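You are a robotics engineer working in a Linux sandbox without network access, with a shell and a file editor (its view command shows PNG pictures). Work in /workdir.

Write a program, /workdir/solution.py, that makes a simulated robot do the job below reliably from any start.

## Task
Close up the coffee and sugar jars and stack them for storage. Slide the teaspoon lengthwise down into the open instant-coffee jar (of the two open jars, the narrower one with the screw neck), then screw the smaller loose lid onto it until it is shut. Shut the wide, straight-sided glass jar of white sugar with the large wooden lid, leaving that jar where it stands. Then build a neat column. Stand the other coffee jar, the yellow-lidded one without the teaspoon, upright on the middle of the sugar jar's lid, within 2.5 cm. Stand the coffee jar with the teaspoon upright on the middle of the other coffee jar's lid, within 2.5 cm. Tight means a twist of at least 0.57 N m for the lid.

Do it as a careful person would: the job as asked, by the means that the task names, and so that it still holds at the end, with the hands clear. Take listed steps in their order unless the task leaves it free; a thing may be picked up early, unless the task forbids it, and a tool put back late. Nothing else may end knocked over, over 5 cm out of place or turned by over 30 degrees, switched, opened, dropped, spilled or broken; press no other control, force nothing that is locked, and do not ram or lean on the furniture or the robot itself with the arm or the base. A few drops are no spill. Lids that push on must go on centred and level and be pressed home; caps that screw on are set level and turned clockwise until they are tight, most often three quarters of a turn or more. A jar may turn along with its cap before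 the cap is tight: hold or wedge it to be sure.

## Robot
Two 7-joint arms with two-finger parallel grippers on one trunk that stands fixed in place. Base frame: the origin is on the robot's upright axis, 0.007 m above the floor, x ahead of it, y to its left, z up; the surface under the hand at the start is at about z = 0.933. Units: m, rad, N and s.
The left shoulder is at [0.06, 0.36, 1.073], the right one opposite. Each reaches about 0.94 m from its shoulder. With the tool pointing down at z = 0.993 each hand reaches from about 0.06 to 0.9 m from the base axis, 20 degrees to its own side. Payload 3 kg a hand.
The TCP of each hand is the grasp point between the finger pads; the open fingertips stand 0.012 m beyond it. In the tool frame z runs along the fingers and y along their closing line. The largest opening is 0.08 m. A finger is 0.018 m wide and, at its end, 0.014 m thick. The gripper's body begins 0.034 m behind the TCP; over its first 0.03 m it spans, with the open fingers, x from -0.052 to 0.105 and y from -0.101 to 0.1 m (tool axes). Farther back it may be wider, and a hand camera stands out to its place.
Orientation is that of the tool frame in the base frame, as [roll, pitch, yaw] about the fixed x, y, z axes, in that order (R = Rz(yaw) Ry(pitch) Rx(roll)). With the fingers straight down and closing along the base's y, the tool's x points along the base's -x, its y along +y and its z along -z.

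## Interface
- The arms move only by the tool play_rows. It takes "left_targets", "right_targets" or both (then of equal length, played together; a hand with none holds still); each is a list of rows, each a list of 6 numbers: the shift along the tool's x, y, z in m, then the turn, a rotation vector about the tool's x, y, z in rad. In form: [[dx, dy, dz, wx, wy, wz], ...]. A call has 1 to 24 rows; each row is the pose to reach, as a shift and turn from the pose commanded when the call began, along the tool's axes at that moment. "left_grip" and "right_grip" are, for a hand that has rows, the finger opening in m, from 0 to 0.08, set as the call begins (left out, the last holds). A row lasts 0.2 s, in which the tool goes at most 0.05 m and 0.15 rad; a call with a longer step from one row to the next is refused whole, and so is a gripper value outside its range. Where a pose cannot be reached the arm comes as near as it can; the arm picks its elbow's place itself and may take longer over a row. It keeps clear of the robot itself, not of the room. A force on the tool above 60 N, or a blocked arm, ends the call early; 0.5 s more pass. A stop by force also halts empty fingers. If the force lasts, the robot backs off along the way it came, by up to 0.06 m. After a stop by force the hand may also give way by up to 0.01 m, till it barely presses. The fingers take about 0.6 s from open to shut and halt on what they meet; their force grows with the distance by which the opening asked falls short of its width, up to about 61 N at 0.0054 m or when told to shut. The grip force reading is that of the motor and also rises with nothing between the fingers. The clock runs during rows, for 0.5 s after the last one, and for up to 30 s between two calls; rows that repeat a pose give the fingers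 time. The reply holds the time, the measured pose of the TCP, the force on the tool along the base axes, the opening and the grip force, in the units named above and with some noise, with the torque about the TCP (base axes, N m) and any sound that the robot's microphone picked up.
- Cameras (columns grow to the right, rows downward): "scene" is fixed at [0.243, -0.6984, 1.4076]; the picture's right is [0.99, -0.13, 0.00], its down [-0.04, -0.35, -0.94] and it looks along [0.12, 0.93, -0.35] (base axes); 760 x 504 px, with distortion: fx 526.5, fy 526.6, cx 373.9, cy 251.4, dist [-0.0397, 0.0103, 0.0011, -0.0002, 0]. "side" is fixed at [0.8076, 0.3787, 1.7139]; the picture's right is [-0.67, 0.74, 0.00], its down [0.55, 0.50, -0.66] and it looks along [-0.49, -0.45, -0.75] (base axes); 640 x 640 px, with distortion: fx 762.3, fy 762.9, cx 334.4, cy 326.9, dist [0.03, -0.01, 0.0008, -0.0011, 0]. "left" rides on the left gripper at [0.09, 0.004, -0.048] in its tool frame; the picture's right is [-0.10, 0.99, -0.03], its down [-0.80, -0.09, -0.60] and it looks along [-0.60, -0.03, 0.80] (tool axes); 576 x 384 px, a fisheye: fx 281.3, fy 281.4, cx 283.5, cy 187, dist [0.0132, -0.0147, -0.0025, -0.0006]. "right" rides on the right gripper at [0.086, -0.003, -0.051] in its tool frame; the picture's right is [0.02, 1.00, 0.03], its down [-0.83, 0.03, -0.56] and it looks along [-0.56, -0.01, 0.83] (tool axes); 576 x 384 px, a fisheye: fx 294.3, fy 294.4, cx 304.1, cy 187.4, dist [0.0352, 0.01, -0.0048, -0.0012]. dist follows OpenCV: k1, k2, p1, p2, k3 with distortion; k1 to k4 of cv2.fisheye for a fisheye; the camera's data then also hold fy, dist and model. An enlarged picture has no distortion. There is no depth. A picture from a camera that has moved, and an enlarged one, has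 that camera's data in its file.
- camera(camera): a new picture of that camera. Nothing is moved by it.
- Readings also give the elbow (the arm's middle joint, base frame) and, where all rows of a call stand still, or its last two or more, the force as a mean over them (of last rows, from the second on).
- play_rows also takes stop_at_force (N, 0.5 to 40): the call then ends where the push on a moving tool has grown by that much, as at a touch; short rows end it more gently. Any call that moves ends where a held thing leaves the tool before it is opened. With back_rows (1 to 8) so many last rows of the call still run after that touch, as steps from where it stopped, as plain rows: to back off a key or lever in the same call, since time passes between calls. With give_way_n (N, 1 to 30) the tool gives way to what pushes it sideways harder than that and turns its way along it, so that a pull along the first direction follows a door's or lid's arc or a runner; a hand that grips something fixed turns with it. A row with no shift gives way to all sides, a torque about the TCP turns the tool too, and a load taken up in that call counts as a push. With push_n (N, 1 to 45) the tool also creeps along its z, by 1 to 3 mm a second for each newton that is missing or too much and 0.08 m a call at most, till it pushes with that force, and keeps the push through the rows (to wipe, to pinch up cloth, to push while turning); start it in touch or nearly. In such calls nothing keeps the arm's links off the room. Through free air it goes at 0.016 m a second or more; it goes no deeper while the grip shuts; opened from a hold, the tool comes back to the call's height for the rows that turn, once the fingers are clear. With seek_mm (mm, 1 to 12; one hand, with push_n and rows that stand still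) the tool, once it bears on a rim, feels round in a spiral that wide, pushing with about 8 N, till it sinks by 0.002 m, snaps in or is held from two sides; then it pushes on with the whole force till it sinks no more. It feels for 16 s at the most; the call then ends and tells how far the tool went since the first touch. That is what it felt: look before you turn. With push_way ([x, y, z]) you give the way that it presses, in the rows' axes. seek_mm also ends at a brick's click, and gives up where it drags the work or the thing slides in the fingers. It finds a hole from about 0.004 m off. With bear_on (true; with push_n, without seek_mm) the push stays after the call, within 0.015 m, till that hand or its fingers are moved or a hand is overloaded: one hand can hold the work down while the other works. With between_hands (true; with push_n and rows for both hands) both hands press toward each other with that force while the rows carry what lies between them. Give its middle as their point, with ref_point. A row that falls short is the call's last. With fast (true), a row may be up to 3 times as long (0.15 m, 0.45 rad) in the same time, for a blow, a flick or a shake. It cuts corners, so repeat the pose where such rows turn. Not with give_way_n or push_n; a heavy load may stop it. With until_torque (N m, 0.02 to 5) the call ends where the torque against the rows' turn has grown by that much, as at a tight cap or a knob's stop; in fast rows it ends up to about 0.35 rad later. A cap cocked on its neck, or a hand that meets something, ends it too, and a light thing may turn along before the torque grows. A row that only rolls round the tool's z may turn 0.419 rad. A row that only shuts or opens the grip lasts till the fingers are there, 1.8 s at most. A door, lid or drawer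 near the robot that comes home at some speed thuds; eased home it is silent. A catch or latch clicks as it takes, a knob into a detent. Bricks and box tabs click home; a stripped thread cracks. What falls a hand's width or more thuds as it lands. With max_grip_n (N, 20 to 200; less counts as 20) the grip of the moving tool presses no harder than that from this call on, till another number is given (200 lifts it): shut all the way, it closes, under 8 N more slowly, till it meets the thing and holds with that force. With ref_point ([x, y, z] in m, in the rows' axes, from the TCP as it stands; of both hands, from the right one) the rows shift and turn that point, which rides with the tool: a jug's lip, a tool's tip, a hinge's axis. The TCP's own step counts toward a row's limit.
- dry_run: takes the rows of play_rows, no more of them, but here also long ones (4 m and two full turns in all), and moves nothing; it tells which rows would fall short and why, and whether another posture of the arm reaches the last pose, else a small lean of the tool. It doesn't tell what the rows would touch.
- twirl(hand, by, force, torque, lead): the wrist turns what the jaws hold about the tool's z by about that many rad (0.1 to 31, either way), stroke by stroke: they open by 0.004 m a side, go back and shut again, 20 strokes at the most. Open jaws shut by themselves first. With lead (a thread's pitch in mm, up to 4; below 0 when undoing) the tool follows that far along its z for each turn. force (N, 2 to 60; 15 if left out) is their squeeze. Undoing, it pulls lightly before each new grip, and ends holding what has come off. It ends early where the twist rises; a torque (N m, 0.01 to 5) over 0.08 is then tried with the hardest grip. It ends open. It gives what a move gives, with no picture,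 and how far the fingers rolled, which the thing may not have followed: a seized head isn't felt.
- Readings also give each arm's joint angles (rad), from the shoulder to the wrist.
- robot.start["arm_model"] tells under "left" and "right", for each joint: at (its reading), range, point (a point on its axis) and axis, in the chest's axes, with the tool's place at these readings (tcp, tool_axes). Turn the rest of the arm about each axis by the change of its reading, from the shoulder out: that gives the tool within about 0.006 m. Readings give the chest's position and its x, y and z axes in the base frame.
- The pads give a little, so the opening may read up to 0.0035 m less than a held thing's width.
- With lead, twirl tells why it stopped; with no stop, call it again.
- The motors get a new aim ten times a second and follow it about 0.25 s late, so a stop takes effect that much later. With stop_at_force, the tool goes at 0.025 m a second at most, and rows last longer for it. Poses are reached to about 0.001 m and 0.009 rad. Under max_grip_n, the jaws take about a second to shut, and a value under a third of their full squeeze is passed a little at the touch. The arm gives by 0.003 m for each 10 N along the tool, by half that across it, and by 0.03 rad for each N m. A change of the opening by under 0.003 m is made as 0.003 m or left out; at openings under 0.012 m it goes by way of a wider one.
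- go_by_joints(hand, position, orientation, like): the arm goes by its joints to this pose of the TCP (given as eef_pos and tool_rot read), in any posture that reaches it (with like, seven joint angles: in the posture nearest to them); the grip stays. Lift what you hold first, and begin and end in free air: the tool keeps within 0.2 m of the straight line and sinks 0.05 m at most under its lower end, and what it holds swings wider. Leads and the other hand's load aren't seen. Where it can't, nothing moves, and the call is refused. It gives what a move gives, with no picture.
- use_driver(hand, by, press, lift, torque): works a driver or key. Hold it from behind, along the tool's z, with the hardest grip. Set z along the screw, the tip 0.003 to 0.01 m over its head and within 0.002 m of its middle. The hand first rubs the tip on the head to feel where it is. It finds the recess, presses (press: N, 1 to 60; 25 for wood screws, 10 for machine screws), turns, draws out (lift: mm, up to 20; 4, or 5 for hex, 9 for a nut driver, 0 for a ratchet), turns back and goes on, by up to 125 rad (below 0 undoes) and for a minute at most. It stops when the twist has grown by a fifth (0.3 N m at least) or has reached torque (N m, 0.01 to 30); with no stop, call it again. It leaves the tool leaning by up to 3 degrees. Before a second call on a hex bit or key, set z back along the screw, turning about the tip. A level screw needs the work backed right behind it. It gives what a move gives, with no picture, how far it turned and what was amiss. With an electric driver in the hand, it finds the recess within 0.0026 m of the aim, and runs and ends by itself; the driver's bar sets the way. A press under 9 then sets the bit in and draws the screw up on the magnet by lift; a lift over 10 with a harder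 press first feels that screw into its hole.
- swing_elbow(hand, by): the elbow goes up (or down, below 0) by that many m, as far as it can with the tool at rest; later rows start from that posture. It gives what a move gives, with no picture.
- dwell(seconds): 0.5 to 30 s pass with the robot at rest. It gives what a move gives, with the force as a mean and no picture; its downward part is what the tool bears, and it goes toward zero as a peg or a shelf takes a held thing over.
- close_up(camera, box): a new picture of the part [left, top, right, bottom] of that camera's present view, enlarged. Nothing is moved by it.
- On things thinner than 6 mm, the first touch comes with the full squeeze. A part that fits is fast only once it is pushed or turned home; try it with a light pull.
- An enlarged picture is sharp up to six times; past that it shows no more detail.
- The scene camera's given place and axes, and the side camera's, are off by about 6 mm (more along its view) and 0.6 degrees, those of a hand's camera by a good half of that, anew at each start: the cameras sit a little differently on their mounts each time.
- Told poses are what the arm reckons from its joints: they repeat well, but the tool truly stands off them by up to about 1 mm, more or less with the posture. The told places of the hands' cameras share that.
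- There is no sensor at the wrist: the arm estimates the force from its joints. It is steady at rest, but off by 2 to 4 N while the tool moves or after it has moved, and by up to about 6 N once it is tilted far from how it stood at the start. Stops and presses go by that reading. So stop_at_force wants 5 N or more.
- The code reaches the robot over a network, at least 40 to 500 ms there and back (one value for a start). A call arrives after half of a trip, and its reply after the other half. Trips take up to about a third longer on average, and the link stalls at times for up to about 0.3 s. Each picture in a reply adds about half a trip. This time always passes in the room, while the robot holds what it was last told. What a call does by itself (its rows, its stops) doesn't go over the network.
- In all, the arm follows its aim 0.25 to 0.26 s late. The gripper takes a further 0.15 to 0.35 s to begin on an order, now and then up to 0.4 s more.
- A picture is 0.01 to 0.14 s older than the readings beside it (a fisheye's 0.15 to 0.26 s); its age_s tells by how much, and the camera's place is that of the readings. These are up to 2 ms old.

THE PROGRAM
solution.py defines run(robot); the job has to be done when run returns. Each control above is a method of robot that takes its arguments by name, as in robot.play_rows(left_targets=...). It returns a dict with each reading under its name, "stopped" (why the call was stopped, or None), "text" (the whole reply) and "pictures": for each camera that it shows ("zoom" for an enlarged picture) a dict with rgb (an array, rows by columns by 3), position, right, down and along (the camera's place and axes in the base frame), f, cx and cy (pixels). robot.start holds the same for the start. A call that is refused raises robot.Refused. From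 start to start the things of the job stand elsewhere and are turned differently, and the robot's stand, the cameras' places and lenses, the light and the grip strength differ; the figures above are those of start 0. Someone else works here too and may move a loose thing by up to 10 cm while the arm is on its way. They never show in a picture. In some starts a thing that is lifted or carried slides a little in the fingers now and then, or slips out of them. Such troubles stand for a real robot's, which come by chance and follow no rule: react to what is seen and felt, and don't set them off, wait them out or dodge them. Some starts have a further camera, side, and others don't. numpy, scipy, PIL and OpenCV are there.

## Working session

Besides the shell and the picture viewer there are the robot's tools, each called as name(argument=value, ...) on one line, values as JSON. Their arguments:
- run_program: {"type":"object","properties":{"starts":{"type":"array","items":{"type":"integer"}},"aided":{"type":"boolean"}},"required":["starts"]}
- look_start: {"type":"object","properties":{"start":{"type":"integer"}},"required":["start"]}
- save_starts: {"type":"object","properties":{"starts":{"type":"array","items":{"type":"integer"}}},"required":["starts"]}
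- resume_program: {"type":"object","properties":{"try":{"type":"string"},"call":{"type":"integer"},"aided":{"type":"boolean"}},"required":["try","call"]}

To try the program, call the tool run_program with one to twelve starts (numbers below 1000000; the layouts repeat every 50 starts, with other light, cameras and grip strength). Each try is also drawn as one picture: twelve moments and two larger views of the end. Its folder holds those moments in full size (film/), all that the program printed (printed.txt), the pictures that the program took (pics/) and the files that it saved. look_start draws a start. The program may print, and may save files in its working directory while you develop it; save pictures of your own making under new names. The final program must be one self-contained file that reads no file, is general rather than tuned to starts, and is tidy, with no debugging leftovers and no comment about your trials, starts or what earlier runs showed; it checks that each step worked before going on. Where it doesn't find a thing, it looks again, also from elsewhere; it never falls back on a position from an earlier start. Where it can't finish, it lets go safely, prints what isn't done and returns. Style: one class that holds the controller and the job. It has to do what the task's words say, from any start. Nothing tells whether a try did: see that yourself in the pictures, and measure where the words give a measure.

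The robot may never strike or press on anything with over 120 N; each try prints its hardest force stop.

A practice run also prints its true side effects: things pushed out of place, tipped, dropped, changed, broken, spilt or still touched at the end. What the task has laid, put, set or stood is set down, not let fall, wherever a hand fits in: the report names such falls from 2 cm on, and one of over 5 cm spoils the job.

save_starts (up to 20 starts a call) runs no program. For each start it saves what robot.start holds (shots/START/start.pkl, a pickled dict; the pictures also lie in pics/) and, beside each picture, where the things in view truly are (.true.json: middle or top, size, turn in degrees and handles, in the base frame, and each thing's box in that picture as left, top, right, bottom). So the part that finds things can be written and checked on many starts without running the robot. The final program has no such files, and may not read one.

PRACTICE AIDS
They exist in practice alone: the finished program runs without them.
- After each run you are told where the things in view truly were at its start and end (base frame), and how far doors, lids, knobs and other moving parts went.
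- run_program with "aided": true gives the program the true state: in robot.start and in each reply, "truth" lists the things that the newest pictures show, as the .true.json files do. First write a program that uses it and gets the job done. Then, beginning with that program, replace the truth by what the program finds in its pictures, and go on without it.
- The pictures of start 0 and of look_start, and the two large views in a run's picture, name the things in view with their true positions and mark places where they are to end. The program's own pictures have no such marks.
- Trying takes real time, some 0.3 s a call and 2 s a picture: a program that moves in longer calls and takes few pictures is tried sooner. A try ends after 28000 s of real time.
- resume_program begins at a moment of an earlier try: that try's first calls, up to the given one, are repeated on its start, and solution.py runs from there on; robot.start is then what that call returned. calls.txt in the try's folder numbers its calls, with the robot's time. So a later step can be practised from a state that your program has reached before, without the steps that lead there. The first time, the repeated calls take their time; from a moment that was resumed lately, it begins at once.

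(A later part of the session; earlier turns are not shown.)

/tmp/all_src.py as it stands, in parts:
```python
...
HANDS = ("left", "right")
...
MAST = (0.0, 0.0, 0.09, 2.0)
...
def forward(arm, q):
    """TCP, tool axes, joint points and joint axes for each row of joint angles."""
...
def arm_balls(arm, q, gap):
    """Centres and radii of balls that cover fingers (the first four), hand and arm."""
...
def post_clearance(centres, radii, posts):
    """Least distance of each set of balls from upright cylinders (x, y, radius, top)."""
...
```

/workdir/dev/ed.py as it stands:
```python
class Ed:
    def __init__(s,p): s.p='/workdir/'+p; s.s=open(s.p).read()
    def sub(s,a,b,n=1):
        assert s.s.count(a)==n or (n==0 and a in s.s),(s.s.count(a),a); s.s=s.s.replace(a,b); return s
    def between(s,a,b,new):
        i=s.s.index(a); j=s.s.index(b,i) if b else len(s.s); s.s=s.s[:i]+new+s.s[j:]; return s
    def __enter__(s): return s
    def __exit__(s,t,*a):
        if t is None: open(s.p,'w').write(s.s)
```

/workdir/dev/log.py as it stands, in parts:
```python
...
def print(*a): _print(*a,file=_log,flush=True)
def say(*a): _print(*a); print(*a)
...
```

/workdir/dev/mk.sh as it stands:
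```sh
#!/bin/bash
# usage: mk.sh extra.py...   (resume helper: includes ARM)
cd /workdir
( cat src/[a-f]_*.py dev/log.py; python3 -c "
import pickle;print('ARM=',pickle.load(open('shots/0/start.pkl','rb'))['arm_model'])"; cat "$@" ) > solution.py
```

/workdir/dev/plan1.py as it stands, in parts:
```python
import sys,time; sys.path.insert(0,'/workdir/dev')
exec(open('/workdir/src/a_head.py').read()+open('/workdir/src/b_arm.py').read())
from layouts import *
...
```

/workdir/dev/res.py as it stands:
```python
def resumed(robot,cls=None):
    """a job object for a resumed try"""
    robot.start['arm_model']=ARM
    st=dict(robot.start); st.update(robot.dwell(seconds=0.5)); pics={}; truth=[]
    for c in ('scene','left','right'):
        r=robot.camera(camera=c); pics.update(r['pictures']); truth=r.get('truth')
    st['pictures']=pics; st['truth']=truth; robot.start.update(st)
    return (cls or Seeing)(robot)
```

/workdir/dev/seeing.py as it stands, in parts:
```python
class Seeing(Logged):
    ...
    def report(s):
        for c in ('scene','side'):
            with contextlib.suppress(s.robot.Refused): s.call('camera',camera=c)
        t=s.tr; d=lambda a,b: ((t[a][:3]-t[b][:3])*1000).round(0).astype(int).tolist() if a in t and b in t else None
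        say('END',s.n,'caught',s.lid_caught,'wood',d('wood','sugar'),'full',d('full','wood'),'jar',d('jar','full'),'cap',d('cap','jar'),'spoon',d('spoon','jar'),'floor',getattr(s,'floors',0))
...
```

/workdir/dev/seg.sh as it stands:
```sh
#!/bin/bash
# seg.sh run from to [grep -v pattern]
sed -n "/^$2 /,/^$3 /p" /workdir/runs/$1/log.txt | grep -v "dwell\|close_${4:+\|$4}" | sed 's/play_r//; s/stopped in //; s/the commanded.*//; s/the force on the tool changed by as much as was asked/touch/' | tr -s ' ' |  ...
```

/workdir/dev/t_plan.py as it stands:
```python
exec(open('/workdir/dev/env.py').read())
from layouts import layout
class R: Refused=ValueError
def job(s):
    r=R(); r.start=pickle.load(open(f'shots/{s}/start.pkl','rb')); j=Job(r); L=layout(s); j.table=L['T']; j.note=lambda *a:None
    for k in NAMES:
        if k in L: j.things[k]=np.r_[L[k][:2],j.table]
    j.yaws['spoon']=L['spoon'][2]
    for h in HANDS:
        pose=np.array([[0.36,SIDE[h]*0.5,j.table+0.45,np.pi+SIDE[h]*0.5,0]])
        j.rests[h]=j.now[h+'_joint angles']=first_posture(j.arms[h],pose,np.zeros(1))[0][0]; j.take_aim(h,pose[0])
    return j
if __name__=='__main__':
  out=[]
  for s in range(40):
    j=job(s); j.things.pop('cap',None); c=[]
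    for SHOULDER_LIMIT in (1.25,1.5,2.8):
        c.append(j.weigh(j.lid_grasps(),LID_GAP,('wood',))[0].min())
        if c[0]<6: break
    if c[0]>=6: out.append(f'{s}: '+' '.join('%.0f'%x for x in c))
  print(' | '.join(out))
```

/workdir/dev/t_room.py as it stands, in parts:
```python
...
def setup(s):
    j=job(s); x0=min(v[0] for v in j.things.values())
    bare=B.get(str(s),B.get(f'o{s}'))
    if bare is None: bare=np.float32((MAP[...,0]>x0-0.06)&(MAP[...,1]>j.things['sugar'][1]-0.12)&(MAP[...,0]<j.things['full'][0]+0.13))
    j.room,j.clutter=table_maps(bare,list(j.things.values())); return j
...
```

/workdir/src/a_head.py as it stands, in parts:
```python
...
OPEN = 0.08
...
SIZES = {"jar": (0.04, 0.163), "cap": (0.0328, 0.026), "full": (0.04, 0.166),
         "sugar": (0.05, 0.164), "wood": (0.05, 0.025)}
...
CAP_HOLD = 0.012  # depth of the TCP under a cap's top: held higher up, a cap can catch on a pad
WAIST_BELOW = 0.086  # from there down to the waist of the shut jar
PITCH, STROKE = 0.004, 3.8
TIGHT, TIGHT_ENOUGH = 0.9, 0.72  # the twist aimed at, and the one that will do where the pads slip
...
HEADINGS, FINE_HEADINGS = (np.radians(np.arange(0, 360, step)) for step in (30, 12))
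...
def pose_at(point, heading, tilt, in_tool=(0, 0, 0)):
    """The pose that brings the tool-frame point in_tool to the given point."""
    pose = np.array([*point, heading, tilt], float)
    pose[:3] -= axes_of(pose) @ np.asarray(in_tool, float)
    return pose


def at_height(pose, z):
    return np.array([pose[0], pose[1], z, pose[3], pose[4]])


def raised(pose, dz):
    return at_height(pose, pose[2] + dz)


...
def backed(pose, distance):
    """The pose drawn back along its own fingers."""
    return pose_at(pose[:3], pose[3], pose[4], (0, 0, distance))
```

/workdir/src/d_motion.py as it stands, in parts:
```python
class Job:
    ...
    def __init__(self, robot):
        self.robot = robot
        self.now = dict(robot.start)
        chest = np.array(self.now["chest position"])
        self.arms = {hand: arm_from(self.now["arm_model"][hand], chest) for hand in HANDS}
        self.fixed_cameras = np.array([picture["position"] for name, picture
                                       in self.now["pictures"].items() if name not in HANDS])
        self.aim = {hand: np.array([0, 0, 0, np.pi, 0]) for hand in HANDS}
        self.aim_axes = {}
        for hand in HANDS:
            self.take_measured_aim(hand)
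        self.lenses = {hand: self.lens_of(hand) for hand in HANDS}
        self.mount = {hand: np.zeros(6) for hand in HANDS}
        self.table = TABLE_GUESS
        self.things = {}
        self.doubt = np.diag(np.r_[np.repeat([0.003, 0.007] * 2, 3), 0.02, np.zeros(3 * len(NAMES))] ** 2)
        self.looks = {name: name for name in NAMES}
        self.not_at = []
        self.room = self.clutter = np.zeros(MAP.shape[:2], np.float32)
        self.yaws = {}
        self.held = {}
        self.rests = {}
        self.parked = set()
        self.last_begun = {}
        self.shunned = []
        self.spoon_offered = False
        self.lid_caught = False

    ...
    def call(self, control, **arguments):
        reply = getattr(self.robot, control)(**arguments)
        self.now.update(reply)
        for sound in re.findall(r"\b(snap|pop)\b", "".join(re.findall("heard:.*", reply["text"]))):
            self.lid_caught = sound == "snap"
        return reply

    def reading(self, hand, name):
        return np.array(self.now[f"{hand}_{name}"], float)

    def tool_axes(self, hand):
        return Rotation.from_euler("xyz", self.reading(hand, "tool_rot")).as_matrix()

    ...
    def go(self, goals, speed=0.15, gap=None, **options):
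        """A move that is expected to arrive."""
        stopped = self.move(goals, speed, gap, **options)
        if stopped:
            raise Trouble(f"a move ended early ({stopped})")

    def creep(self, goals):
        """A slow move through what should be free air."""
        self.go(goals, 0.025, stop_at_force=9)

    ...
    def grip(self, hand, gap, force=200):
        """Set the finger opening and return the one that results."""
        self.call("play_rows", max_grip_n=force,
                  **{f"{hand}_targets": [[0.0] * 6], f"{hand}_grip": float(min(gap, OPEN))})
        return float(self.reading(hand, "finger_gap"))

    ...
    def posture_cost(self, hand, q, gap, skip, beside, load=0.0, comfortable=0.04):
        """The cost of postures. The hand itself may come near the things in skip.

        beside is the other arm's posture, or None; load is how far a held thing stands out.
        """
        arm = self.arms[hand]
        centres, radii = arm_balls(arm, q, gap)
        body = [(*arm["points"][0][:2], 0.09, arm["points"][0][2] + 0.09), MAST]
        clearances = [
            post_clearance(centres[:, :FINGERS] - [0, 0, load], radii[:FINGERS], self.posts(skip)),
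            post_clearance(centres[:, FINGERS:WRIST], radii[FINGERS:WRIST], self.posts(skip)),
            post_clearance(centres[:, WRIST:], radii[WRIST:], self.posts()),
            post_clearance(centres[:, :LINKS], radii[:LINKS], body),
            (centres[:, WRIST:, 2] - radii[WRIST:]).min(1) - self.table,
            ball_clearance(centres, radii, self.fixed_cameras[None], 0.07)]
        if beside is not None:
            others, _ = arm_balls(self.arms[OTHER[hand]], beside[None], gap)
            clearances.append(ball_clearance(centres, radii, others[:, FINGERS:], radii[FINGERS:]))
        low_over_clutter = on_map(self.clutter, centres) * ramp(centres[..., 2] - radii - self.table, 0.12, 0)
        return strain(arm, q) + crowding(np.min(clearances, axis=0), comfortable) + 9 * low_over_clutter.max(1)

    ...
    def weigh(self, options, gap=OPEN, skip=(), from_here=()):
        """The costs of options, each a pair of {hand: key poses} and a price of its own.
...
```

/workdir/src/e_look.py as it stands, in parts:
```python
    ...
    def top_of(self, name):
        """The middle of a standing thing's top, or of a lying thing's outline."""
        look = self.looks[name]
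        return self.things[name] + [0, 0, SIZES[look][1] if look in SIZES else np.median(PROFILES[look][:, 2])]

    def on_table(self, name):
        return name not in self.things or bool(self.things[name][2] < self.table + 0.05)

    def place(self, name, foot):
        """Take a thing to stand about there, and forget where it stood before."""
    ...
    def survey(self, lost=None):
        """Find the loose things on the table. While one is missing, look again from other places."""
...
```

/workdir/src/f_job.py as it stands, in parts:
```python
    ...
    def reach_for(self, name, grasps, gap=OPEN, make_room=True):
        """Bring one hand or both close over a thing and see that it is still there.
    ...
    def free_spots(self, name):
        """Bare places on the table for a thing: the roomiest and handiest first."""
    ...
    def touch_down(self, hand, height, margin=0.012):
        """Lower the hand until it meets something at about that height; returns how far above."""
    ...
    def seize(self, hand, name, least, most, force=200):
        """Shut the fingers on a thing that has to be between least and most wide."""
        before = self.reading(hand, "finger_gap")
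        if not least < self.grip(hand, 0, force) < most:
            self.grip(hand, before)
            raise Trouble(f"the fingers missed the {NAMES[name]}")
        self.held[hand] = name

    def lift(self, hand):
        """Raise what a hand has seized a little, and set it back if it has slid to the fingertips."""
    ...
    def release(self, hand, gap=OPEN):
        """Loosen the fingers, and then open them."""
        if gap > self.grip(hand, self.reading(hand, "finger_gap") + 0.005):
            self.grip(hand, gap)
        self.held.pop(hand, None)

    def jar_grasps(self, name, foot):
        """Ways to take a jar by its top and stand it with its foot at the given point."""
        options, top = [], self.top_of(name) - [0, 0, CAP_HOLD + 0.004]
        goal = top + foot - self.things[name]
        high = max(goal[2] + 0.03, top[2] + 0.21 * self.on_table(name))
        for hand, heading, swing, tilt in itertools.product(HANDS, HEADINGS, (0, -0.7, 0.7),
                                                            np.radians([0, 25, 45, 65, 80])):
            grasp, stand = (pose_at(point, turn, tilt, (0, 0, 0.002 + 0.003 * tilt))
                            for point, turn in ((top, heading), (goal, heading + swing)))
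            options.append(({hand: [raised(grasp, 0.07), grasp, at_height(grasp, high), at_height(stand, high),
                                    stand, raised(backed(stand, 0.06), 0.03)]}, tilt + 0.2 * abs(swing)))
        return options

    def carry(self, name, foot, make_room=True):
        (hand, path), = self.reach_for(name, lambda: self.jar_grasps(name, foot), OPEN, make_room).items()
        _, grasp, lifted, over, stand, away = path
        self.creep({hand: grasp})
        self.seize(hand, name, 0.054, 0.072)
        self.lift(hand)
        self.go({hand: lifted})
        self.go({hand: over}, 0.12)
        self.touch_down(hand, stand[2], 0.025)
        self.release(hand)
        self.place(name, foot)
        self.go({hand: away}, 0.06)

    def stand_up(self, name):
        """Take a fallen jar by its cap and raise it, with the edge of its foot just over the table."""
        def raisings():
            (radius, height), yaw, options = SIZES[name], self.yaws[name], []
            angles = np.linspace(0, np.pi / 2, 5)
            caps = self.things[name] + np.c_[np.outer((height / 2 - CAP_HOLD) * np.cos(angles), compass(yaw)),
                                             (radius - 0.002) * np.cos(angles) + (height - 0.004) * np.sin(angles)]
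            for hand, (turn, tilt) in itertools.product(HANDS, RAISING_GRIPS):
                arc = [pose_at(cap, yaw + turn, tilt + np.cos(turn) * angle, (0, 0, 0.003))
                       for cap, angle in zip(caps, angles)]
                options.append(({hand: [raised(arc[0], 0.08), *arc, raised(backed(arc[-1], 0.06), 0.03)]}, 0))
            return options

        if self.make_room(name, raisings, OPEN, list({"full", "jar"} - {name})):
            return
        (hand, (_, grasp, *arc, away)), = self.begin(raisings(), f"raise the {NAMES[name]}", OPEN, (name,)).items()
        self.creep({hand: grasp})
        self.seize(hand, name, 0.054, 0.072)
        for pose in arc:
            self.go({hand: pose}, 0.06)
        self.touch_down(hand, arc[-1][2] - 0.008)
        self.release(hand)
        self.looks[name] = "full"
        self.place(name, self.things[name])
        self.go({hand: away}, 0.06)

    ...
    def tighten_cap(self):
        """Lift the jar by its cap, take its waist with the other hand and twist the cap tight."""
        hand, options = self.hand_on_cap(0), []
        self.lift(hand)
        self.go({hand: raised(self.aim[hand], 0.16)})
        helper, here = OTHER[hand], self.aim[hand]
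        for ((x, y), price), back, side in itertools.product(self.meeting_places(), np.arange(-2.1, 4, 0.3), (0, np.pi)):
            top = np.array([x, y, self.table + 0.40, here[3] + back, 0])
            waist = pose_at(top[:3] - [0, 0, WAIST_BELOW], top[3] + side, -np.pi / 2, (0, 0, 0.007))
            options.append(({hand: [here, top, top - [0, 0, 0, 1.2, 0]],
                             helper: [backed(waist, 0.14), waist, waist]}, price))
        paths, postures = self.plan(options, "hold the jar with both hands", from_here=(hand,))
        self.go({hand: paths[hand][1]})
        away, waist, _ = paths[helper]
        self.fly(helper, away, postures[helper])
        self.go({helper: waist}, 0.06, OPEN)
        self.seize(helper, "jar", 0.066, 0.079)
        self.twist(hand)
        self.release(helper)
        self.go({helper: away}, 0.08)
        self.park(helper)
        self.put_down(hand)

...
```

```bash
cd /workdir; cat dev/t_room.py; grep -h " | " runs/044_start{1,2,3,5,70,71}/log.txt | grep "t-90" | grep -o "t-90[^|]*g 0.07[0-8][0-9]*" | awk '{print $NF}' | sort | uniq -c | tr '\n' ' '
cat > dev/r11.py <<'E'
def run(robot):
    j=resumed(robot)
    q={h:j.reading(h,'joint angles') for h in HANDS}; say(q)
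    (L,r),(R,_)=(arm_balls(j.arms[h],q[h][None],0.05) for h in HANDS); L,R=L[0],R[0]
    D=np.linalg.norm(L[:,None]-R[None],axis=-1)-r[:,None]-r; D[:4]=9; D[:,:4]=9
    for k in np.argsort(D,axis=None)[:3]:
        a,b=np.unravel_index(k,D.shape); say(a,b,round(D[a,b],3),L[a].round(3),R[b].round(3))
    for nm,post in (('mast',MAST),('rsh',(0.06,-0.36,0.09,1.163))):
        c=[post_clearance(L[None,i:i+1],r[i:i+1],[post])[0] for i in range(len(r))]; say(nm,int(np.argmin(c)),round(min(c),3),L[np.argmin(c)].round(3))
    for h in HANDS: say(h,forward(j.arms[h],q[h][None])[2][0].round(3).tolist())
    A=j.tool_axes('left')
    for d in ([0,0,-1],[0,0,1],[1,0,0],[-1,0,0],[0,1,0],[0,-1,0]):
        rows=[(np.r_[np.array(d)*s@A,0,0,0]).tolist() for s in np.arange(1,9)*0.005]
        say(d,robot.dry_run(left_targets=rows)['text'][:130])
E
dev/mk.sh dev/seeing.py dev/res.py dev/r11.py
```

```text
exec(open('/workdir/dev/t_plan.py').read().split("if __name__")[0])
import time
B=pickle.load(open('dev/bare.pkl','rb'))
def setup(s):
    j=job(s); x0=min(v[0] for v in j.things.values())
    bare=B.get(str(s),B.get(f'o{s}'))
    if bare is None: bare=np.float32((MAP[...,0]>x0-0.06)&(MAP[...,1]>j.things['sugar'][1]-0.12)&(MAP[...,0]<j.things['full'][0]+0.13))
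    j.room,j.clutter=table_maps(bare,list(j.things.values())); return j
def show(r): return '%.0f'%r[0]+''.join(f' {k}>{v[0]:.2f},{v[1]:.2f}' for k,v in r[1])
if __name__=='__main__':
  for s in map(int,sys.argv[1:]):
    j=setup(s); t=time.time(); out=[]
    def room(name,grasps,gap,mov):
        r=j.best_shifts(mov,lambda:j.weigh(grasps(),gap,(name,))[0].min(),50); out.append(name[:2]+' '+show(r))
        for k,v in r[1]: j.things[k]=v
    room('spoon',j.spoon_grasps,0.035,['jar','full']); j.things.pop('spoon')
    if 'cap' in j.things: room('cap',j.cap_grasps,OPEN,['jar','full']); j.things.pop('cap')
    j.looks['jar']='full'; j.things['jar']=j.free_spots('jar')[0]; out.append('(%.2f,%.2f)'%tuple(j.things['jar'][:2]))
    room('wood',j.lid_grasps,LID_GAP,['jar','full','wood']); j.things['wood']=j.top_of('sugar')-[0,0,0.009]
    room('full',lambda:j.jar_grasps('full',j.top_of('wood')),OPEN,['jar','full']); j.things['full']=j.top_of('wood')
    room('jar',lambda:j.jar_grasps('jar',j.top_of('full')),OPEN,['jar'])
    print(s,' | '.join(out),'%.0fs'%(time.time()-t),flush=True)
      1 0.0714      22 0.0717       1 0.0721       8 0.0726      20 0.0729      14 0.0736       1 0.0765       1 0.0767       1 0.077       2 0.0778       3 0.0784       1 0.0787 
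```

resume_program(try="044_start1", call=227, aided=true)

```text
start 1: the program ran to its end; ended at 469 s after 10 calls; force stops 0; side effects: none; picture: runs/045_start1/film.png
truly, at the start (base frame, m): teaspoon middle [0.31, -0.087, 0.944], turned -22.0 degrees; coffee jar top [0.374, 0.085, 0.941], turned -93.0 degrees; coffee jar middle [0.374, 0.085, 1.018], turned -93.0 degrees; glass storage jar middle [0.546, -0.233, 1.019], turned -1.0 degrees; coffee jar middle [0.543, -0.032, 1.018], turned -102.0 degrees; lid middle [0.323, -0.188, 0.95], turned -93.0 degrees; lid middle [0.543, -0.032, 1.09], turned -102.0 degrees; lid middle [0.556, 0.155, 0.95], turned -95.0 degrees
truly, at the end (base frame, m): teaspoon middle [0.357, 0.282, 1.004], turned 140.0 degrees; coffee jar top [0.36, 0.281, 0.941], turned 47.0 degrees; coffee jar middle [0.36, 0.281, 1.018], turned 47.0 degrees; glass storage jar middle [0.546, -0.233, 1.019], turned -1.0 degrees; coffee jar middle [0.543, -0.032, 1.018], turned -102.0 degrees; lid middle [0.321, -0.296, 0.95], turned -93.0 degrees; lid middle [0.543, -0.032, 1.09], turned -102.0 degrees; enamel mug middle [0.293, -0.524, 0.977], turned -100.0 degrees; saucer middle [0.595, -0.407, 0.947], turned -127.0 degrees; spray bottle middle [0.74, -0.569, 1.072], turned -74.0 degrees
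truly, parts that move: spray bottle trigger turns from 0 (shut) to 20 (open) degrees: -0 at the start, -0 to -0 on the way, -0 at the end
{'left': array([ 0.407,  0.216,  0.852,  2.096, -0.672,  0.525,  0.859]), 'right': array([-0.649, -0.543,  0.454,  2.611,  0.482,  1.485, -2.726])}
16 16 0.081 [ 0.279 -0.248  1.117] [ 0.361 -0.345  1.111]
23 35 0.082 [ 0.212 -0.168  1.228] [ 0.303 -0.307  1.319]
24 29 0.085 [ 0.2   -0.154  1.264] [ 0.195 -0.326  1.358]
mast 34 0.016 [ 0.161 -0.005  1.239]
rsh 11 0.045 [ 0.194 -0.261  1.116]
left [[0.06, 0.36, 1.073], [0.06, 0.36, 1.073], [0.122, 0.333, 1.381], [0.146, 0.255, 1.37], [0.232, -0.088, 1.199], [0.232, -0.088, 1.199], [0.245, -0.208, 1.131]]
right [[0.06, -0.36, 1.073], [0.06, -0.36, 1.073], [-0.07, -0.261, 1.343], [0.002, -0.271, 1.382], [0.355, -0.392, 1.257], [0.355, -0.392, 1.257], [0.395, -0.386, 1.125]]
[0, 0, -1] left hand would fall short: row 1, 2, 3, 4, 5, 6, 7, 8 (row 1: the arm would meet the other arm; short by 0.004 m and 0.0 rad; no 
[0, 0, 1] every row is in reach
[1, 0, 0] every row is in reach
[-1, 0, 0] left hand would fall short: row 1, 2, 3, 4, 5, 6, 7, 8 (row 1: the arm would meet the other arm; short by 0.005 m and 0.0 rad; no 
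[0, 1, 0] every row is in reach
[0, -1, 0] left hand would fall short: row 1, 2, 3, 4, 5, 6, 7, 8 (row 1: the arm would meet the other arm; short by 0.004 m and 0.0 rad; no
```

```bash
cd /workdir; cp -r src /workdir/dev/src_044; python3 - <<'E'
import sys; sys.path.insert(0,'dev')
from ed import Ed
with Ed('src/d_motion.py') as e:
    e.sub('''        body = [(*arm["points"][0][:2], 0.09, arm["points"][0][2] + 0.09), MAST]
''','''        x, y, z = arm["points"][0]
        body = [(x, y, 0.09, z + 0.09), (x, -y, 0.13, z + 0.07), MAST]
''')
with Ed('src/a_head.py') as e:
    e.sub('''WAIST_BELOW = 0.086  # from there down to the waist of the shut jar
''','''WAIST = 0.07  # height of a coffee jar's narrowest part over its foot
''')
with Ed('src/f_job.py') as e:
    e.sub('''waist = pose_at(top[:3] - [0, 0, WAIST_BELOW], top[3] + side, -np.pi / 2, (0, 0, 0.007))''',
          '''waist = pose_at(top[:3] - [0, 0, SIZES["full"][1] - CAP_HOLD - WAIST], top[3] + side, -np.pi / 2,
                            (0, 0, 0.007))''')
    e.between('    def jar_grasps(','    def stand_up(','''    def jar_grasps(self, name, foot):
        """Ways to take a jar, best by its waist, and stand it with its foot at the given point."""
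        start, top, options = self.things[name], SIZES[self.looks[name]][1] - CAP_HOLD - 0.008, []
        rise = max(foot[2] + 0.03 - start[2], 0.21 * self.on_table(name))
        holds = [(WAIST, np.pi / 2, 0.07, 0)] + [(top, tilt, 0, 6 + tilt) for tilt in np.radians([0, 25, 45, 65, 80])]
        for hand, heading, swing, (height, tilt, run_in, price) in itertools.product(
                HANDS, HEADINGS, (0, -0.7, 0.7, -1.4, 1.4), holds):
            grasp, stand = (pose_at(point + [0, 0, height], turn, tilt, (0, 0, 0.002 + 0.0025 * tilt))
                            for point, turn in ((start, heading), (foot, heading + swing)))
            before, lifted = backed(grasp, run_in), raised(grasp, rise)
            options.append(({hand: [at_height(before, start[2] + top + 0.07), before, grasp, lifted,
                                    at_height(stand, lifted[2]), stand, backed(stand, 0.07)]}, price + 0.2 * abs(swing)))
        return options

    def carry(self, name, foot, make_room=True):
        (hand, path), = self.reach_for(name, lambda: self.jar_grasps(name, foot), OPEN, make_room).items()
        _, before, grasp, lifted, over, stand, away = path
        self.creep({hand: before})
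        self.creep({hand: grasp})
        self.seize(hand, name, 0.054, 0.077)
        self.lift(hand)
        self.go({hand: lifted})
        self.go({hand: over}, 0.12)
        self.touch_down(hand, stand[2], 0.025)
        self.release(hand)
        self.place(name, foot)
        self.go({hand: away}, 0.04)

''')
E
grep -n "def stand_up" src/f_job.py; cat dev/t_plan.py | head -30
cat > dev/t_waist.py <<'E'
exec(open('/workdir/dev/t_room.py').read().split("if __name__=='__main__':\n  for")[0])
def rep(j,name,foot):
    o=j.jar_grasps(name,foot); c,_=j.weigh(o,OPEN,(name,))
    w=np.array([list(p.values())[0][2][4]>1.5 for p,_ in o]); i=np.flatnonzero(w)[c[w].argmin()]; (h,p),=o[i][0].items()
    return f'{name} waist {min(c[w].min(),99):4.1f} {h[0]} {np.degrees(p[2][3]):3.0f} {p[5][3]-p[2][3]:4.1f} top {min(c[~w].min()-6,99):4.1f}'
for s in map(int,sys.argv[1:]):
    j=setup(s); t=time.time(); j.things.pop('spoon'); j.things.pop('cap',0)
    j.looks['jar']='full'; j.things['jar']=j.free_spots('jar')[0]; j.things['wood']=j.top_of('sugar')-[0,0,0.009]
    a=rep(j,'full',j.top_of('wood')); j.things['full']=j.top_of('wood')
    print(s,a,'|',rep(j,'jar',j.top_of('full')),'%.0fs'%(time.time()-t),flush=True)
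E
python3 dev/t_waist.py $(seq 0 2 38) > /tmp/a.txt & python3 dev/t_waist.py $(seq 1 2 39) > /tmp/b.txt; wait; cat /tmp/a.txt /tmp/b.txt | sort -n
```

```text
123:    def stand_up(self, name):
exec(open('/workdir/dev/env.py').read())
from layouts import layout
class R: Refused=ValueError
def job(s):
    r=R(); r.start=pickle.load(open(f'shots/{s}/start.pkl','rb')); j=Job(r); L=layout(s); j.table=L['T']; j.note=lambda *a:None
    for k in NAMES:
        if k in L: j.things[k]=np.r_[L[k][:2],j.table]
    j.yaws['spoon']=L['spoon'][2]
    for h in HANDS:
        pose=np.array([[0.36,SIDE[h]*0.5,j.table+0.45,np.pi+SIDE[h]*0.5,0]])
        j.rests[h]=j.now[h+'_joint angles']=first_posture(j.arms[h],pose,np.zeros(1))[0][0]; j.take_aim(h,pose[0])
    return j
if __name__=='__main__':
  out=[]
  for s in range(40):
    j=job(s); j.things.pop('cap',None); c=[]
    for SHOULDER_LIMIT in (1.25,1.5,2.8):
        c.append(j.weigh(j.lid_grasps(),LID_GAP,('wood',))[0].min())
        if c[0]<6: break
    if c[0]>=6: out.append(f'{s}: '+' '.join('%.0f'%x for x in c))
  print(' | '.join(out))
0 full waist 10.4 r 330  0.0 top  0.7 | jar waist  3.3 l 240  0.0 top  1.6 4s
1 full waist  5.4 l   0  0.0 top  0.3 | jar waist  3.3 l 240  0.0 top  2.3 5s
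2 full waist  5.3 r 330  0.0 top  0.3 | jar waist  4.1 l  90 -1.4 top  2.7 4s
3 full waist  9.6 l 300  0.0 top  0.9 | jar waist  3.4 l 240  0.0 top  1.4 4s
4 full waist 10.8 l  30  0.0 top  1.1 | jar waist  3.6 l 240  0.7 top  2.1 4s
5 full waist 10.7 l 240  0.0 top  0.4 | jar waist  3.5 l 240  0.7 top  1.5 4s
6 full waist  5.2 l 210  0.0 top  0.3 | jar waist  3.3 l 240  0.0 top  1.7 4s
7 full waist  5.1 l 240  0.0 top  0.2 | jar waist  3.3 l 240  0.0 top  1.4 4s
8 full waist 10.7 l  30  0.0 top  0.3 | jar waist  3.3 l 240  0.0 top  1.8 4s
9 full waist  8.5 r   0  0.0 top  1.1 | jar waist  3.4 l 270  0.0 top  1.8 4s
10 full waist  9.5 l 240  0.0 top  0.2 | jar waist  3.3 l 240  0.0 top  1.7 5s
11 full waist 10.9 r   0  0.0 top  1.9 | jar waist  9.5 l 300  0.0 top 99.0 3s
12 full waist  5.3 l  30  0.0 top  0.8 | jar waist  3.3 l 240  0.0 top  1.7 4s
13 full waist  5.9 r   0 -0.7 top  0.9 | jar waist  4.2 r 120 -0.7 top  1.9 4s
14 full waist  9.5 l 240  0.0 top  0.3 | jar waist  3.3 l 240  0.0 top  1.7 4s
15 full waist  9.2 r 330  0.0 top  0.3 | jar waist  4.0 l 240  0.0 top  1.9 4s
16 full waist  7.8 l  30 -1.4 top  0.7 | jar waist  3.3 l 240  0.0 top  2.2 5s
17 full waist  9.2 r 330  0.0 top  0.5 | jar waist  3.4 l 270  0.0 top  1.7 4s
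18 full waist  5.2 l 270  0.0 top  0.2 | jar waist  3.3 l 240  0.0 top  1.1 4s
19 full waist  5.6 l  30 -1.4 top  0.2 | jar waist  3.3 l 240  0.0 top  1.9 5s
20 full waist  6.1 l  30 -1.4 top  0.3 | jar waist  3.3 l 240  0.0 top  2.0 5s
21 full waist  7.1 l 270  0.0 top  1.6 | jar waist  3.4 l 240  0.0 top  1.4 3s
22 full waist  5.2 l 240  0.0 top  0.3 | jar waist  3.3 l 240  0.0 top  1.7 5s
23 full waist  5.1 l 240  0.0 top  0.3 | jar waist  3.3 l 240  0.0 top  1.7 5s
24 full waist 99.0 r 180  0.0 top  4.7 | jar waist  9.1 l 270  0.0 top  1.8 4s
25 full waist  5.2 l 240  0.0 top  0.8 | jar waist  3.3 l 240  0.0 top  1.8 5s
26 full waist  5.2 r 120  0.0 top  0.3 | jar waist  3.5 l 270  0.0 top  2.1 5s
27 full waist  5.1 l 240  0.0 top  0.4 | jar waist  3.3 l 240  0.0 top  1.7 5s
28 full waist  5.2 l 240  0.0 top  0.8 | jar waist  3.3 l 240  0.0 top  1.7 4s
29 full waist  8.4 r   0  0.0 top  0.8 | jar waist  3.3 l 240  0.0 top  1.7 4s
30 full waist  5.2 l 240  0.0 top  0.9 | jar waist  3.3 l 240  0.0 top  3.2 5s
31 full waist  5.2 l 240  0.0 top  0.4 | jar waist  3.3 l 240  0.0 top  1.7 4s
32 full waist  5.2 l 240  0.0 top  0.5 | jar waist  3.4 l 240  0.0 top  1.7 4s
33 full waist  5.2 l 240  0.0 top  0.8 | jar waist  3.3 l 240  0.0 top  1.8 5s
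34 full waist  5.2 l  30  0.0 top  0.7 | jar waist  3.3 l 240  0.0 top  2.0 5s
35 full waist  9.6 l 240  0.0 top  0.2 | jar waist  3.4 l 240  0.0 top  1.0 5s
36 full waist  5.2 l 240  0.0 top  0.3 | jar waist  3.3 l 210  0.0 top  1.8 5s
37 full waist  5.1 l 240  0.0 top  0.6 | jar waist  3.3 l 240  0.0 top  1.7 5s
38 full waist  5.2 l 240  0.0 top  0.3 | jar waist  3.3 l 240  0.0 top  2.0 4s
39 full waist  5.2 r 120  0.0 top  0.3 | jar waist  3.4 l 240  0.0 top  1.5 5s
```

```bash
cd /workdir; cat > dev/r12.py <<'E'
class Late(Seeing):
    def take_stock(s): pass
    def stow_spoon(s): pass
    def set_cap(s): pass
    def screw_cap(s): pass
    def tighten_cap(s): pass
    def shut_sugar(s):
        if s.on_table('wood'): super().shut_sugar()
    def seize(s,hand,name,*a):
        if name in('jar','full'):
            for c in ('scene','side'):
                with contextlib.suppress(s.robot.Refused): s.call('camera',camera=c)
        super().seize(hand,name,*a); say('  seize',s.n,name,hand,np.degrees(s.aim[hand][3:]).round(),s.reading(hand,'finger_gap'))
def run(robot):
    j=resumed(robot,Late)
    j.table=j.tr['sugar'][5]; j.doubt[12,12]=0.0006**2
    del j.looks['spoon'],j.looks['cap']; j.looks['jar']='full'
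    j.place('sugar',np.r_[j.tr['sugar'][:2],j.table])
    if j.tr['wood'][5]>j.table+0.1: j.place('wood',j.top_of('sugar')-[0,0,0.009]); j.lid_caught=True
    j.survey()
    if j.things['full'][1]>j.things['jar'][1]: j.things['full'],j.things['jar']=j.things['jar'],j.things['full']
    j.run(); j.report()
E
dev/mk.sh dev/seeing.py dev/res.py dev/r12.py; for r in 040_start36 044_start76 044_start2 044_start1 040_start30; do echo $r $(grep -B3 "pressed" runs/$r/log.txt | grep -o "^[0-9]*" | tail -1); done
```

```text
040_start36 248
044_start76 306
044_start2 258
044_start1 291
040_start30 254
```

```bash
cd /workdir; dev/seg.sh 040_start36 246 252 "plan\|fit" | head; dev/seg.sh 044_start76 305 308 "plan\|fit" | head -4
```

```text
247 497s r [ 0.3643 -0.264 1.1321] h300 t0 F[-6.2 0.6 36.2] Tz 0.15 g 0.0038 
 pressed 36.2 caught True
249 500s r [ 0.3637 -0.2644 1.1731] h300 t-0 F[0.2 2. 0.1] Tz -0.06 g 0.0035 
250 502s r [ 0.3633 -0.2648 1.2412] h300 t-0 F[ 1. -0.6 1.8] Tz 0.14 g 0.0035 
251 504s go_by_ r [ 0.3333 -0.2156 1.2597] h300 t10 F[-0.5 -0.2 0.8] Tz 0.15 g 0.0035 
305 704s r [ 0.3749 -0.3704 1.1226] h270 t0 F[-8.1 -0.2 34.5] Tz -0.05 g 0.0032 
 pressed 34.3 caught True
307 708s r [ 0.3744 -0.3704 1.1632] h270 t0 F[-2.9 1.4 0.7] Tz -0.14 g 0.0032 
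308 710s r [ 0.3741 -0.3706 1.2308] h270 t0 F[0.5 0. 0.3] Tz -0.19 g 0.0032 
```

resume_program(try="040_start36", call=249, aided=true)

```text
start 36: the program crashed; ended at 544 s after 30 calls; force stops 0; side effects: none; picture: runs/046_start36/film.png
truly, at the start (base frame, m): teaspoon middle [0.224, 0.199, 0.948], turned 113.0 degrees; coffee jar top [0.272, 0.021, 0.944], turned -84.0 degrees; coffee jar middle [0.272, 0.021, 1.022], turned -84.0 degrees; glass storage jar middle [0.364, -0.264, 1.022], turned 16.0 degrees; coffee jar middle [0.503, -0.036, 1.022], turned -126.0 degrees; lid middle [0.275, -0.106, 0.953], turned -95.0 degrees; lid middle [0.503, -0.036, 1.094], turned -126.0 degrees; spray bottle trigger middle [0.702, -0.434, 1.166], turned to -0.0 degrees (shut 0.0, open 20.0); spray bottle middle [0.714, -0.47, 1.076], turned -71.0 degrees; saucer middle [0.565, -0.315, 0.951], turned -139.0 degrees
truly, at the end (base frame, m): teaspoon middle [0.356, 0.3, 1.007], turned 150.0 degrees; coffee jar top [0.356, 0.298, 0.944], turned -146.0 degrees; coffee jar middle [0.356, 0.298, 1.022], turned -146.0 degrees; glass storage jar middle [0.364, -0.264, 1.022], turned 15.0 degrees; coffee jar middle [0.503, -0.036, 1.022], turned -126.0 degrees; lid middle [0.364, -0.264, 1.108], turned -95.0 degrees; lid middle [0.503, -0.036, 1.094], turned -126.0 degrees; saucer middle [0.565, -0.315, 0.951], turned -139.0 degrees; enamel mug middle [0.361, -0.491, 0.98], turned -112.0 degrees; spray bottle trigger middle [0.702, -0.434, 1.166], turned to -0.0 degrees (shut 0.0, open 20.0); lid middle [0.356, 0.298, 1.094], turned -83.0 degrees; spray bottle middle [0.714, -0.47, 1.076], turned -71.0 degrees
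truly, parts that move: spray bottle trigger turns from 0 (shut) to 20 (open) degrees: -0 at the start, -0 to -0 on the way, -0 at the end
Traceback (most recent call last):
  File "solution.py", line 1662, in run
    j.run(); j.report()
    ~~~~~^^
  File "solution.py", line 1487, in run
    steps[0][1]()
    ~~~~~~~~~~~^^
  File "solution.py", line 1482, in <lambda>
    ("standing the full coffee jar on the sugar jar", lambda: self.stack("full", "wood")),
                                                              ~~~~~~~~~~^^^^^^^^^^^^^^^^
  File "solution.py", line 1439, in stack
    self.locate(base)
    ~~~~~~~~~~~^^^^^^
  File "solution.py", line 1599, in locate
    super().locate(name); print('  located',name,s.err(name))
    ~~~~~~~~~~~~~~^^^^^^
  File "solution.py", line 950, in locate
    if self.inspect(name):
       ~~~~~~~~~~~~^^^^^^
  File "solution.py", line 943, in inspect
    seen += self.measure(self.picture(hand, top, 0.11 if self.looks[name] in PROFILES else 0.075), name, 0.0005)
            ~~~~~~~~~~~~^^^^^^^^^^^^^^^^^^^^^^^^^^^^^^^^^^^^^^^^^^^^^^^^^^^^^^^^^^^^^^^^^^^^^^^^^^^^^^^^^^^^^^^^
  File "solution.py", line 838, in measure
    self.yaws[name] += change[2]
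    ~~~~~~~~~^^^^^^
KeyError: 'wood'
```

```bash
cd /workdir; sed -i 's/self.yaws = {}/self.yaws = dict.fromkeys(NAMES, 0.0)/' src/a_head.py; grep -n "self.yaws = " src/a_head.py; dev/mk.sh dev/seeing.py dev/res.py dev/r12.py
```

```text
(no output)
```

resume_program(try="040_start36", call=249, aided=true)

```text
start 36: the program crashed; ended at 545 s after 30 calls; force stops 0; side effects: none; picture: runs/047_start36/film.png
truly, at the start (base frame, m): teaspoon middle [0.224, 0.199, 0.948], turned 113.0 degrees; coffee jar top [0.272, 0.021, 0.944], turned -84.0 degrees; coffee jar middle [0.272, 0.021, 1.022], turned -84.0 degrees; glass storage jar middle [0.364, -0.264, 1.022], turned 16.0 degrees; coffee jar middle [0.503, -0.036, 1.022], turned -126.0 degrees; lid middle [0.275, -0.106, 0.953], turned -95.0 degrees; lid middle [0.503, -0.036, 1.094], turned -126.0 degrees; spray bottle trigger middle [0.702, -0.434, 1.166], turned to -0.0 degrees (shut 0.0, open 20.0); spray bottle middle [0.714, -0.47, 1.076], turned -71.0 degrees; saucer middle [0.565, -0.315, 0.951], turned -139.0 degrees
truly, at the end (base frame, m): coffee jar top [0.356, 0.298, 0.944], turned -146.0 degrees; coffee jar middle [0.356, 0.298, 1.022], turned -146.0 degrees; glass storage jar middle [0.364, -0.264, 1.022], turned 15.0 degrees; coffee jar middle [0.503, -0.036, 1.022], turned -126.0 degrees; lid middle [0.364, -0.264, 1.108], turned -95.0 degrees; lid middle [0.503, -0.036, 1.094], turned -126.0 degrees; saucer middle [0.565, -0.315, 0.951], turned -139.0 degrees; enamel mug middle [0.361, -0.491, 0.98], turned -112.0 degrees; spray bottle trigger middle [0.702, -0.434, 1.166], turned to -0.0 degrees (shut 0.0, open 20.0); lid middle [0.356, 0.298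, 1.094], turned -83.0 degrees; spray bottle middle [0.714, -0.47, 1.076], turned -71.0 degrees
truly, parts that move: spray bottle trigger turns from 0 (shut) to 20 (open) degrees: -0 at the start, -0 to -0 on the way, -0 at the end
Traceback (most recent call last):
  File "solution.py", line 1662, in run
    j.run(); j.report()
    ~~~~~^^
  File "solution.py", line 1487, in run
    steps[0][1]()
    ~~~~~~~~~~~^^
  File "solution.py", line 1482, in <lambda>
    ("standing the full coffee jar on the sugar jar", lambda: self.stack("full", "wood")),
                                                              ~~~~~~~~~~^^^^^^^^^^^^^^^^
  File "solution.py", line 1439, in stack
    self.locate(base)
    ~~~~~~~~~~~^^^^^^
  File "solution.py", line 1599, in locate
    super().locate(name); print('  located',name,s.err(name))
    ~~~~~~~~~~~~~~^^^^^^
  File "solution.py", line 950, in locate
    if self.inspect(name):
       ~~~~~~~~~~~~^^^^^^
  File "solution.py", line 943, in inspect
    seen += self.measure(self.picture(hand, top, 0.11 if self.looks[name] in PROFILES else 0.075), name, 0.0005)
            ~~~~~~~~~~~~^^^^^^^^^^^^^^^^^^^^^^^^^^^^^^^^^^^^^^^^^^^^^^^^^^^^^^^^^^^^^^^^^^^^^^^^^^^^^^^^^^^^^^^^
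  File "solution.py", line 838, in measure
    self.yaws[name] += change[2]
    ~~~~~~~~~^^^^^^
KeyError: 'wood'
```

```bash
cd /workdir; grep -n "self.yaws = " src/*.py; sed -i 's/self.yaws = {}/self.yaws = dict.fromkeys(NAMES, 0.0)/' src/d_motion.py; dev/mk.sh dev/seeing.py dev/res.py dev/r12.py; grep -n "self.yaws = " solution.py
```

```text
src/d_motion.py:24:        self.yaws = {}
494:        self.yaws = dict.fromkeys(NAMES, 0.0)
```

resume_program(try="040_start36", call=249, aided=true)

```text
start 36: the program ran to its end; ended at 729 s after 120 calls; force stops 0; side effects: none; picture: runs/048_start36/film.png
truly, at the start (base frame, m): teaspoon middle [0.224, 0.199, 0.948], turned 113.0 degrees; coffee jar top [0.272, 0.021, 0.944], turned -84.0 degrees; coffee jar middle [0.272, 0.021, 1.022], turned -84.0 degrees; glass storage jar middle [0.364, -0.264, 1.022], turned 16.0 degrees; coffee jar middle [0.503, -0.036, 1.022], turned -126.0 degrees; lid middle [0.275, -0.106, 0.953], turned -95.0 degrees; lid middle [0.503, -0.036, 1.094], turned -126.0 degrees; spray bottle trigger middle [0.702, -0.434, 1.166], turned to -0.0 degrees (shut 0.0, open 20.0); spray bottle middle [0.714, -0.47, 1.076], turned -71.0 degrees; saucer middle [0.565, -0.315, 0.951], turned -139.0 degrees
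truly, at the end (base frame, m): coffee jar top [0.364, -0.264, 1.29], turned -146.0 degrees; coffee jar middle [0.364, -0.264, 1.368], turned -146.0 degrees; glass storage jar middle [0.364, -0.264, 1.022], turned 15.0 degrees; coffee jar middle [0.365, -0.265, 1.201], turned -124.0 degrees; lid middle [0.364, -0.264, 1.107], turned -95.0 degrees; lid middle [0.365, -0.265, 1.273], turned -124.0 degrees; lid middle [0.364, -0.264, 1.44], turned -83.0 degrees; enamel mug middle [0.361, -0.491, 0.98], turned -112.0 degrees
truly, parts that move: spray bottle trigger turns from 0 (shut) to 20 (open) degrees: -0 at the start, -0 to -0 on the way, -0 at the end
  seize 46 full right [210.   0.] 0.0644
  seize 92 jar left [240.  90.] 0.0752
The job is done.
END 116 caught True wood [0, 0, 85] full [1, -1, 94] jar [-1, 1, 167] cap [0, 0, 72] spoon None floor 0
```

```bash
cd /workdir; grep "plan reach" runs/048_start36/log.txt; dev/seg.sh 048_start36 83 102 "~ cap\|~ spoon"; ls runs/048_start36/pics | grep "scene\|side" | grep png | tr '\n' ' '; python3 - <<'E'
import cv2,glob,numpy as np
a=sorted(glob.glob('runs/048_start36/pics/*scene.png'))[-2]; b=sorted(glob.glob('runs/048_start36/pics/*side.png'))
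A=cv2.imread(a)
if b:
    B=cv2.imread(b[-2]); A=np.hstack([cv2.resize(A,None,fx=640/A.shape[0],fy=640/A.shape[0])[:640],B])
cv2.imwrite('view/a.jpg',A)
E
```

```text
  plan reach the full coffee jar: best 6.21 ok 227/720 cpu 8
  plan reach the open coffee jar: best 3.26 ok 38/720 cpu 15
83 660s l [0.3946 0.3624 1.2406] h240 t90 F[ 0.1 2.5 -0.4] Tz -0.18 g 0.0798 
84 662s l [0.3943 0.3629 1.1564] h240 t90 F[0.9 3.2 2. ] Tz -0.14 g 0.0798 
 fit jar [1.5 2. 0. ] q 0.76
 there? 86 jar True [1.5 2. 0. ] q 0.76 true err 0.3 -1.1 0.8
87 667s l [0.3944 0.3629 1.0835] h240 t90 F[1.3 3.5 1.6] Tz -0.1 g 0.0798 
88 671s l [0.394 0.3622 1.0109] h240 t90 F[-1. 4.2 -0.1] Tz 0.06 g 0.0798 
89 675s l [0.3596 0.3019 1.0107] h240 t90 F[ 1.5 3.7 -1.6] Tz -0.12 g 0.0798 
90 0s camera 
91 0s camera 
92 677s l [0.3595 0.302 1.0107] h240 t90 F[ 1.3 3.6 -1.2] Tz -0.09 g 0.0752 
 ~ jar [0.357 0.298 1.022] yaw -146 tilt 0 z [0.94 1.104] in l [11. 0. 5.]
 seize 92 jar left [240. 90.] 0.0752
93 679s l [0.3592 0.302 1.0455] h240 t90 F[ 2.4 3.7 -6.3] Tz -0.29 g 0.0752 
 ~ jar [0.357 0.298 1.057] yaw -146 tilt 0 z [0.975 1.139] in l [11. -0. 5.]
94 683s l [0.3592 0.3011 1.3861] h240 t90 F[ 1. 2.2 -4.8] Tz -0.21 g 0.0752 
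 ~ jar [0.357 0.297 1.398] yaw -146 tilt 0 z [1.316 1.479] in l [12. -0. 5.]
95 686s l [0.3627 0.0209 1.3867] h240 t90 F[ 1.7 3.3 -4. ] Tz -0.2 g 0.0752 
 ~ jar [0.36 0.017 1.398] yaw -146 tilt 0 z [1.317 1.48 ] in l [11. 0. 5.]
96 689s l [ 0.3664 -0.2609 1.3859] h240 t90 F[ 1.3 5.4 -3.6] Tz -0.12 g 0.0752 
 ~ jar [ 0.364 -0.265 1.397] yaw -146 tilt 0 z [1.316 1.479] in l [11. -0. 5.]
97 690s l [ 0.3663 -0.2604 1.3813] h240 t90 F[ 1. 4.2 -3. ] Tz -0.18 g 0.0752 
 ~ jar [ 0.364 -0.265 1.393] yaw -146 tilt 0 z [1.311 1.474] in l [12. -0. 5.]
98 694s l [ 0.3674 -0.2604 1.3627] h240 t90 F[ 0.2 2.4 -1.3] Tz -0.15 g 0.0752 
 ~ jar [ 0.365 -0.264 1.374] yaw -146 tilt 0 z [1.293 1.456] in l [11. 0. 4.]
99 696s l [ 0.3666 -0.2604 1.356 ] h240 t90 F[-0.9 1.9 0.2] Tz -0.04 g 0.0752 STOP row 7 (left hand): touch; 
 ~ jar [ 0.364 -0.264 1.368] yaw -146 tilt 0 z [1.286 1.449] in l [12. 0. 4.]
100 697s l [ 0.3665 -0.2604 1.3562] h240 t90 F[-1.1 2.2 2. ] Tz 0.12 g 0.0801 
101 700s l [ 0.402 -0.1995 1.356 ] h240 t90 F[ 0.1 -0.5 0. ] Tz -0.29 g 0.0801 
 plan leave the column: best 5.57 ok 4/12 cpu 15
102 702s l [ 0.3637 -0.0449 1.3564] h240 t90 F[ 0.2 0.6 -0.1] Tz -0.23 g 0.0801 
295_scene.png 343_scene.png 344_side.png 391_scene.png 392_side.png 417_scene.png 418_side.png 
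```

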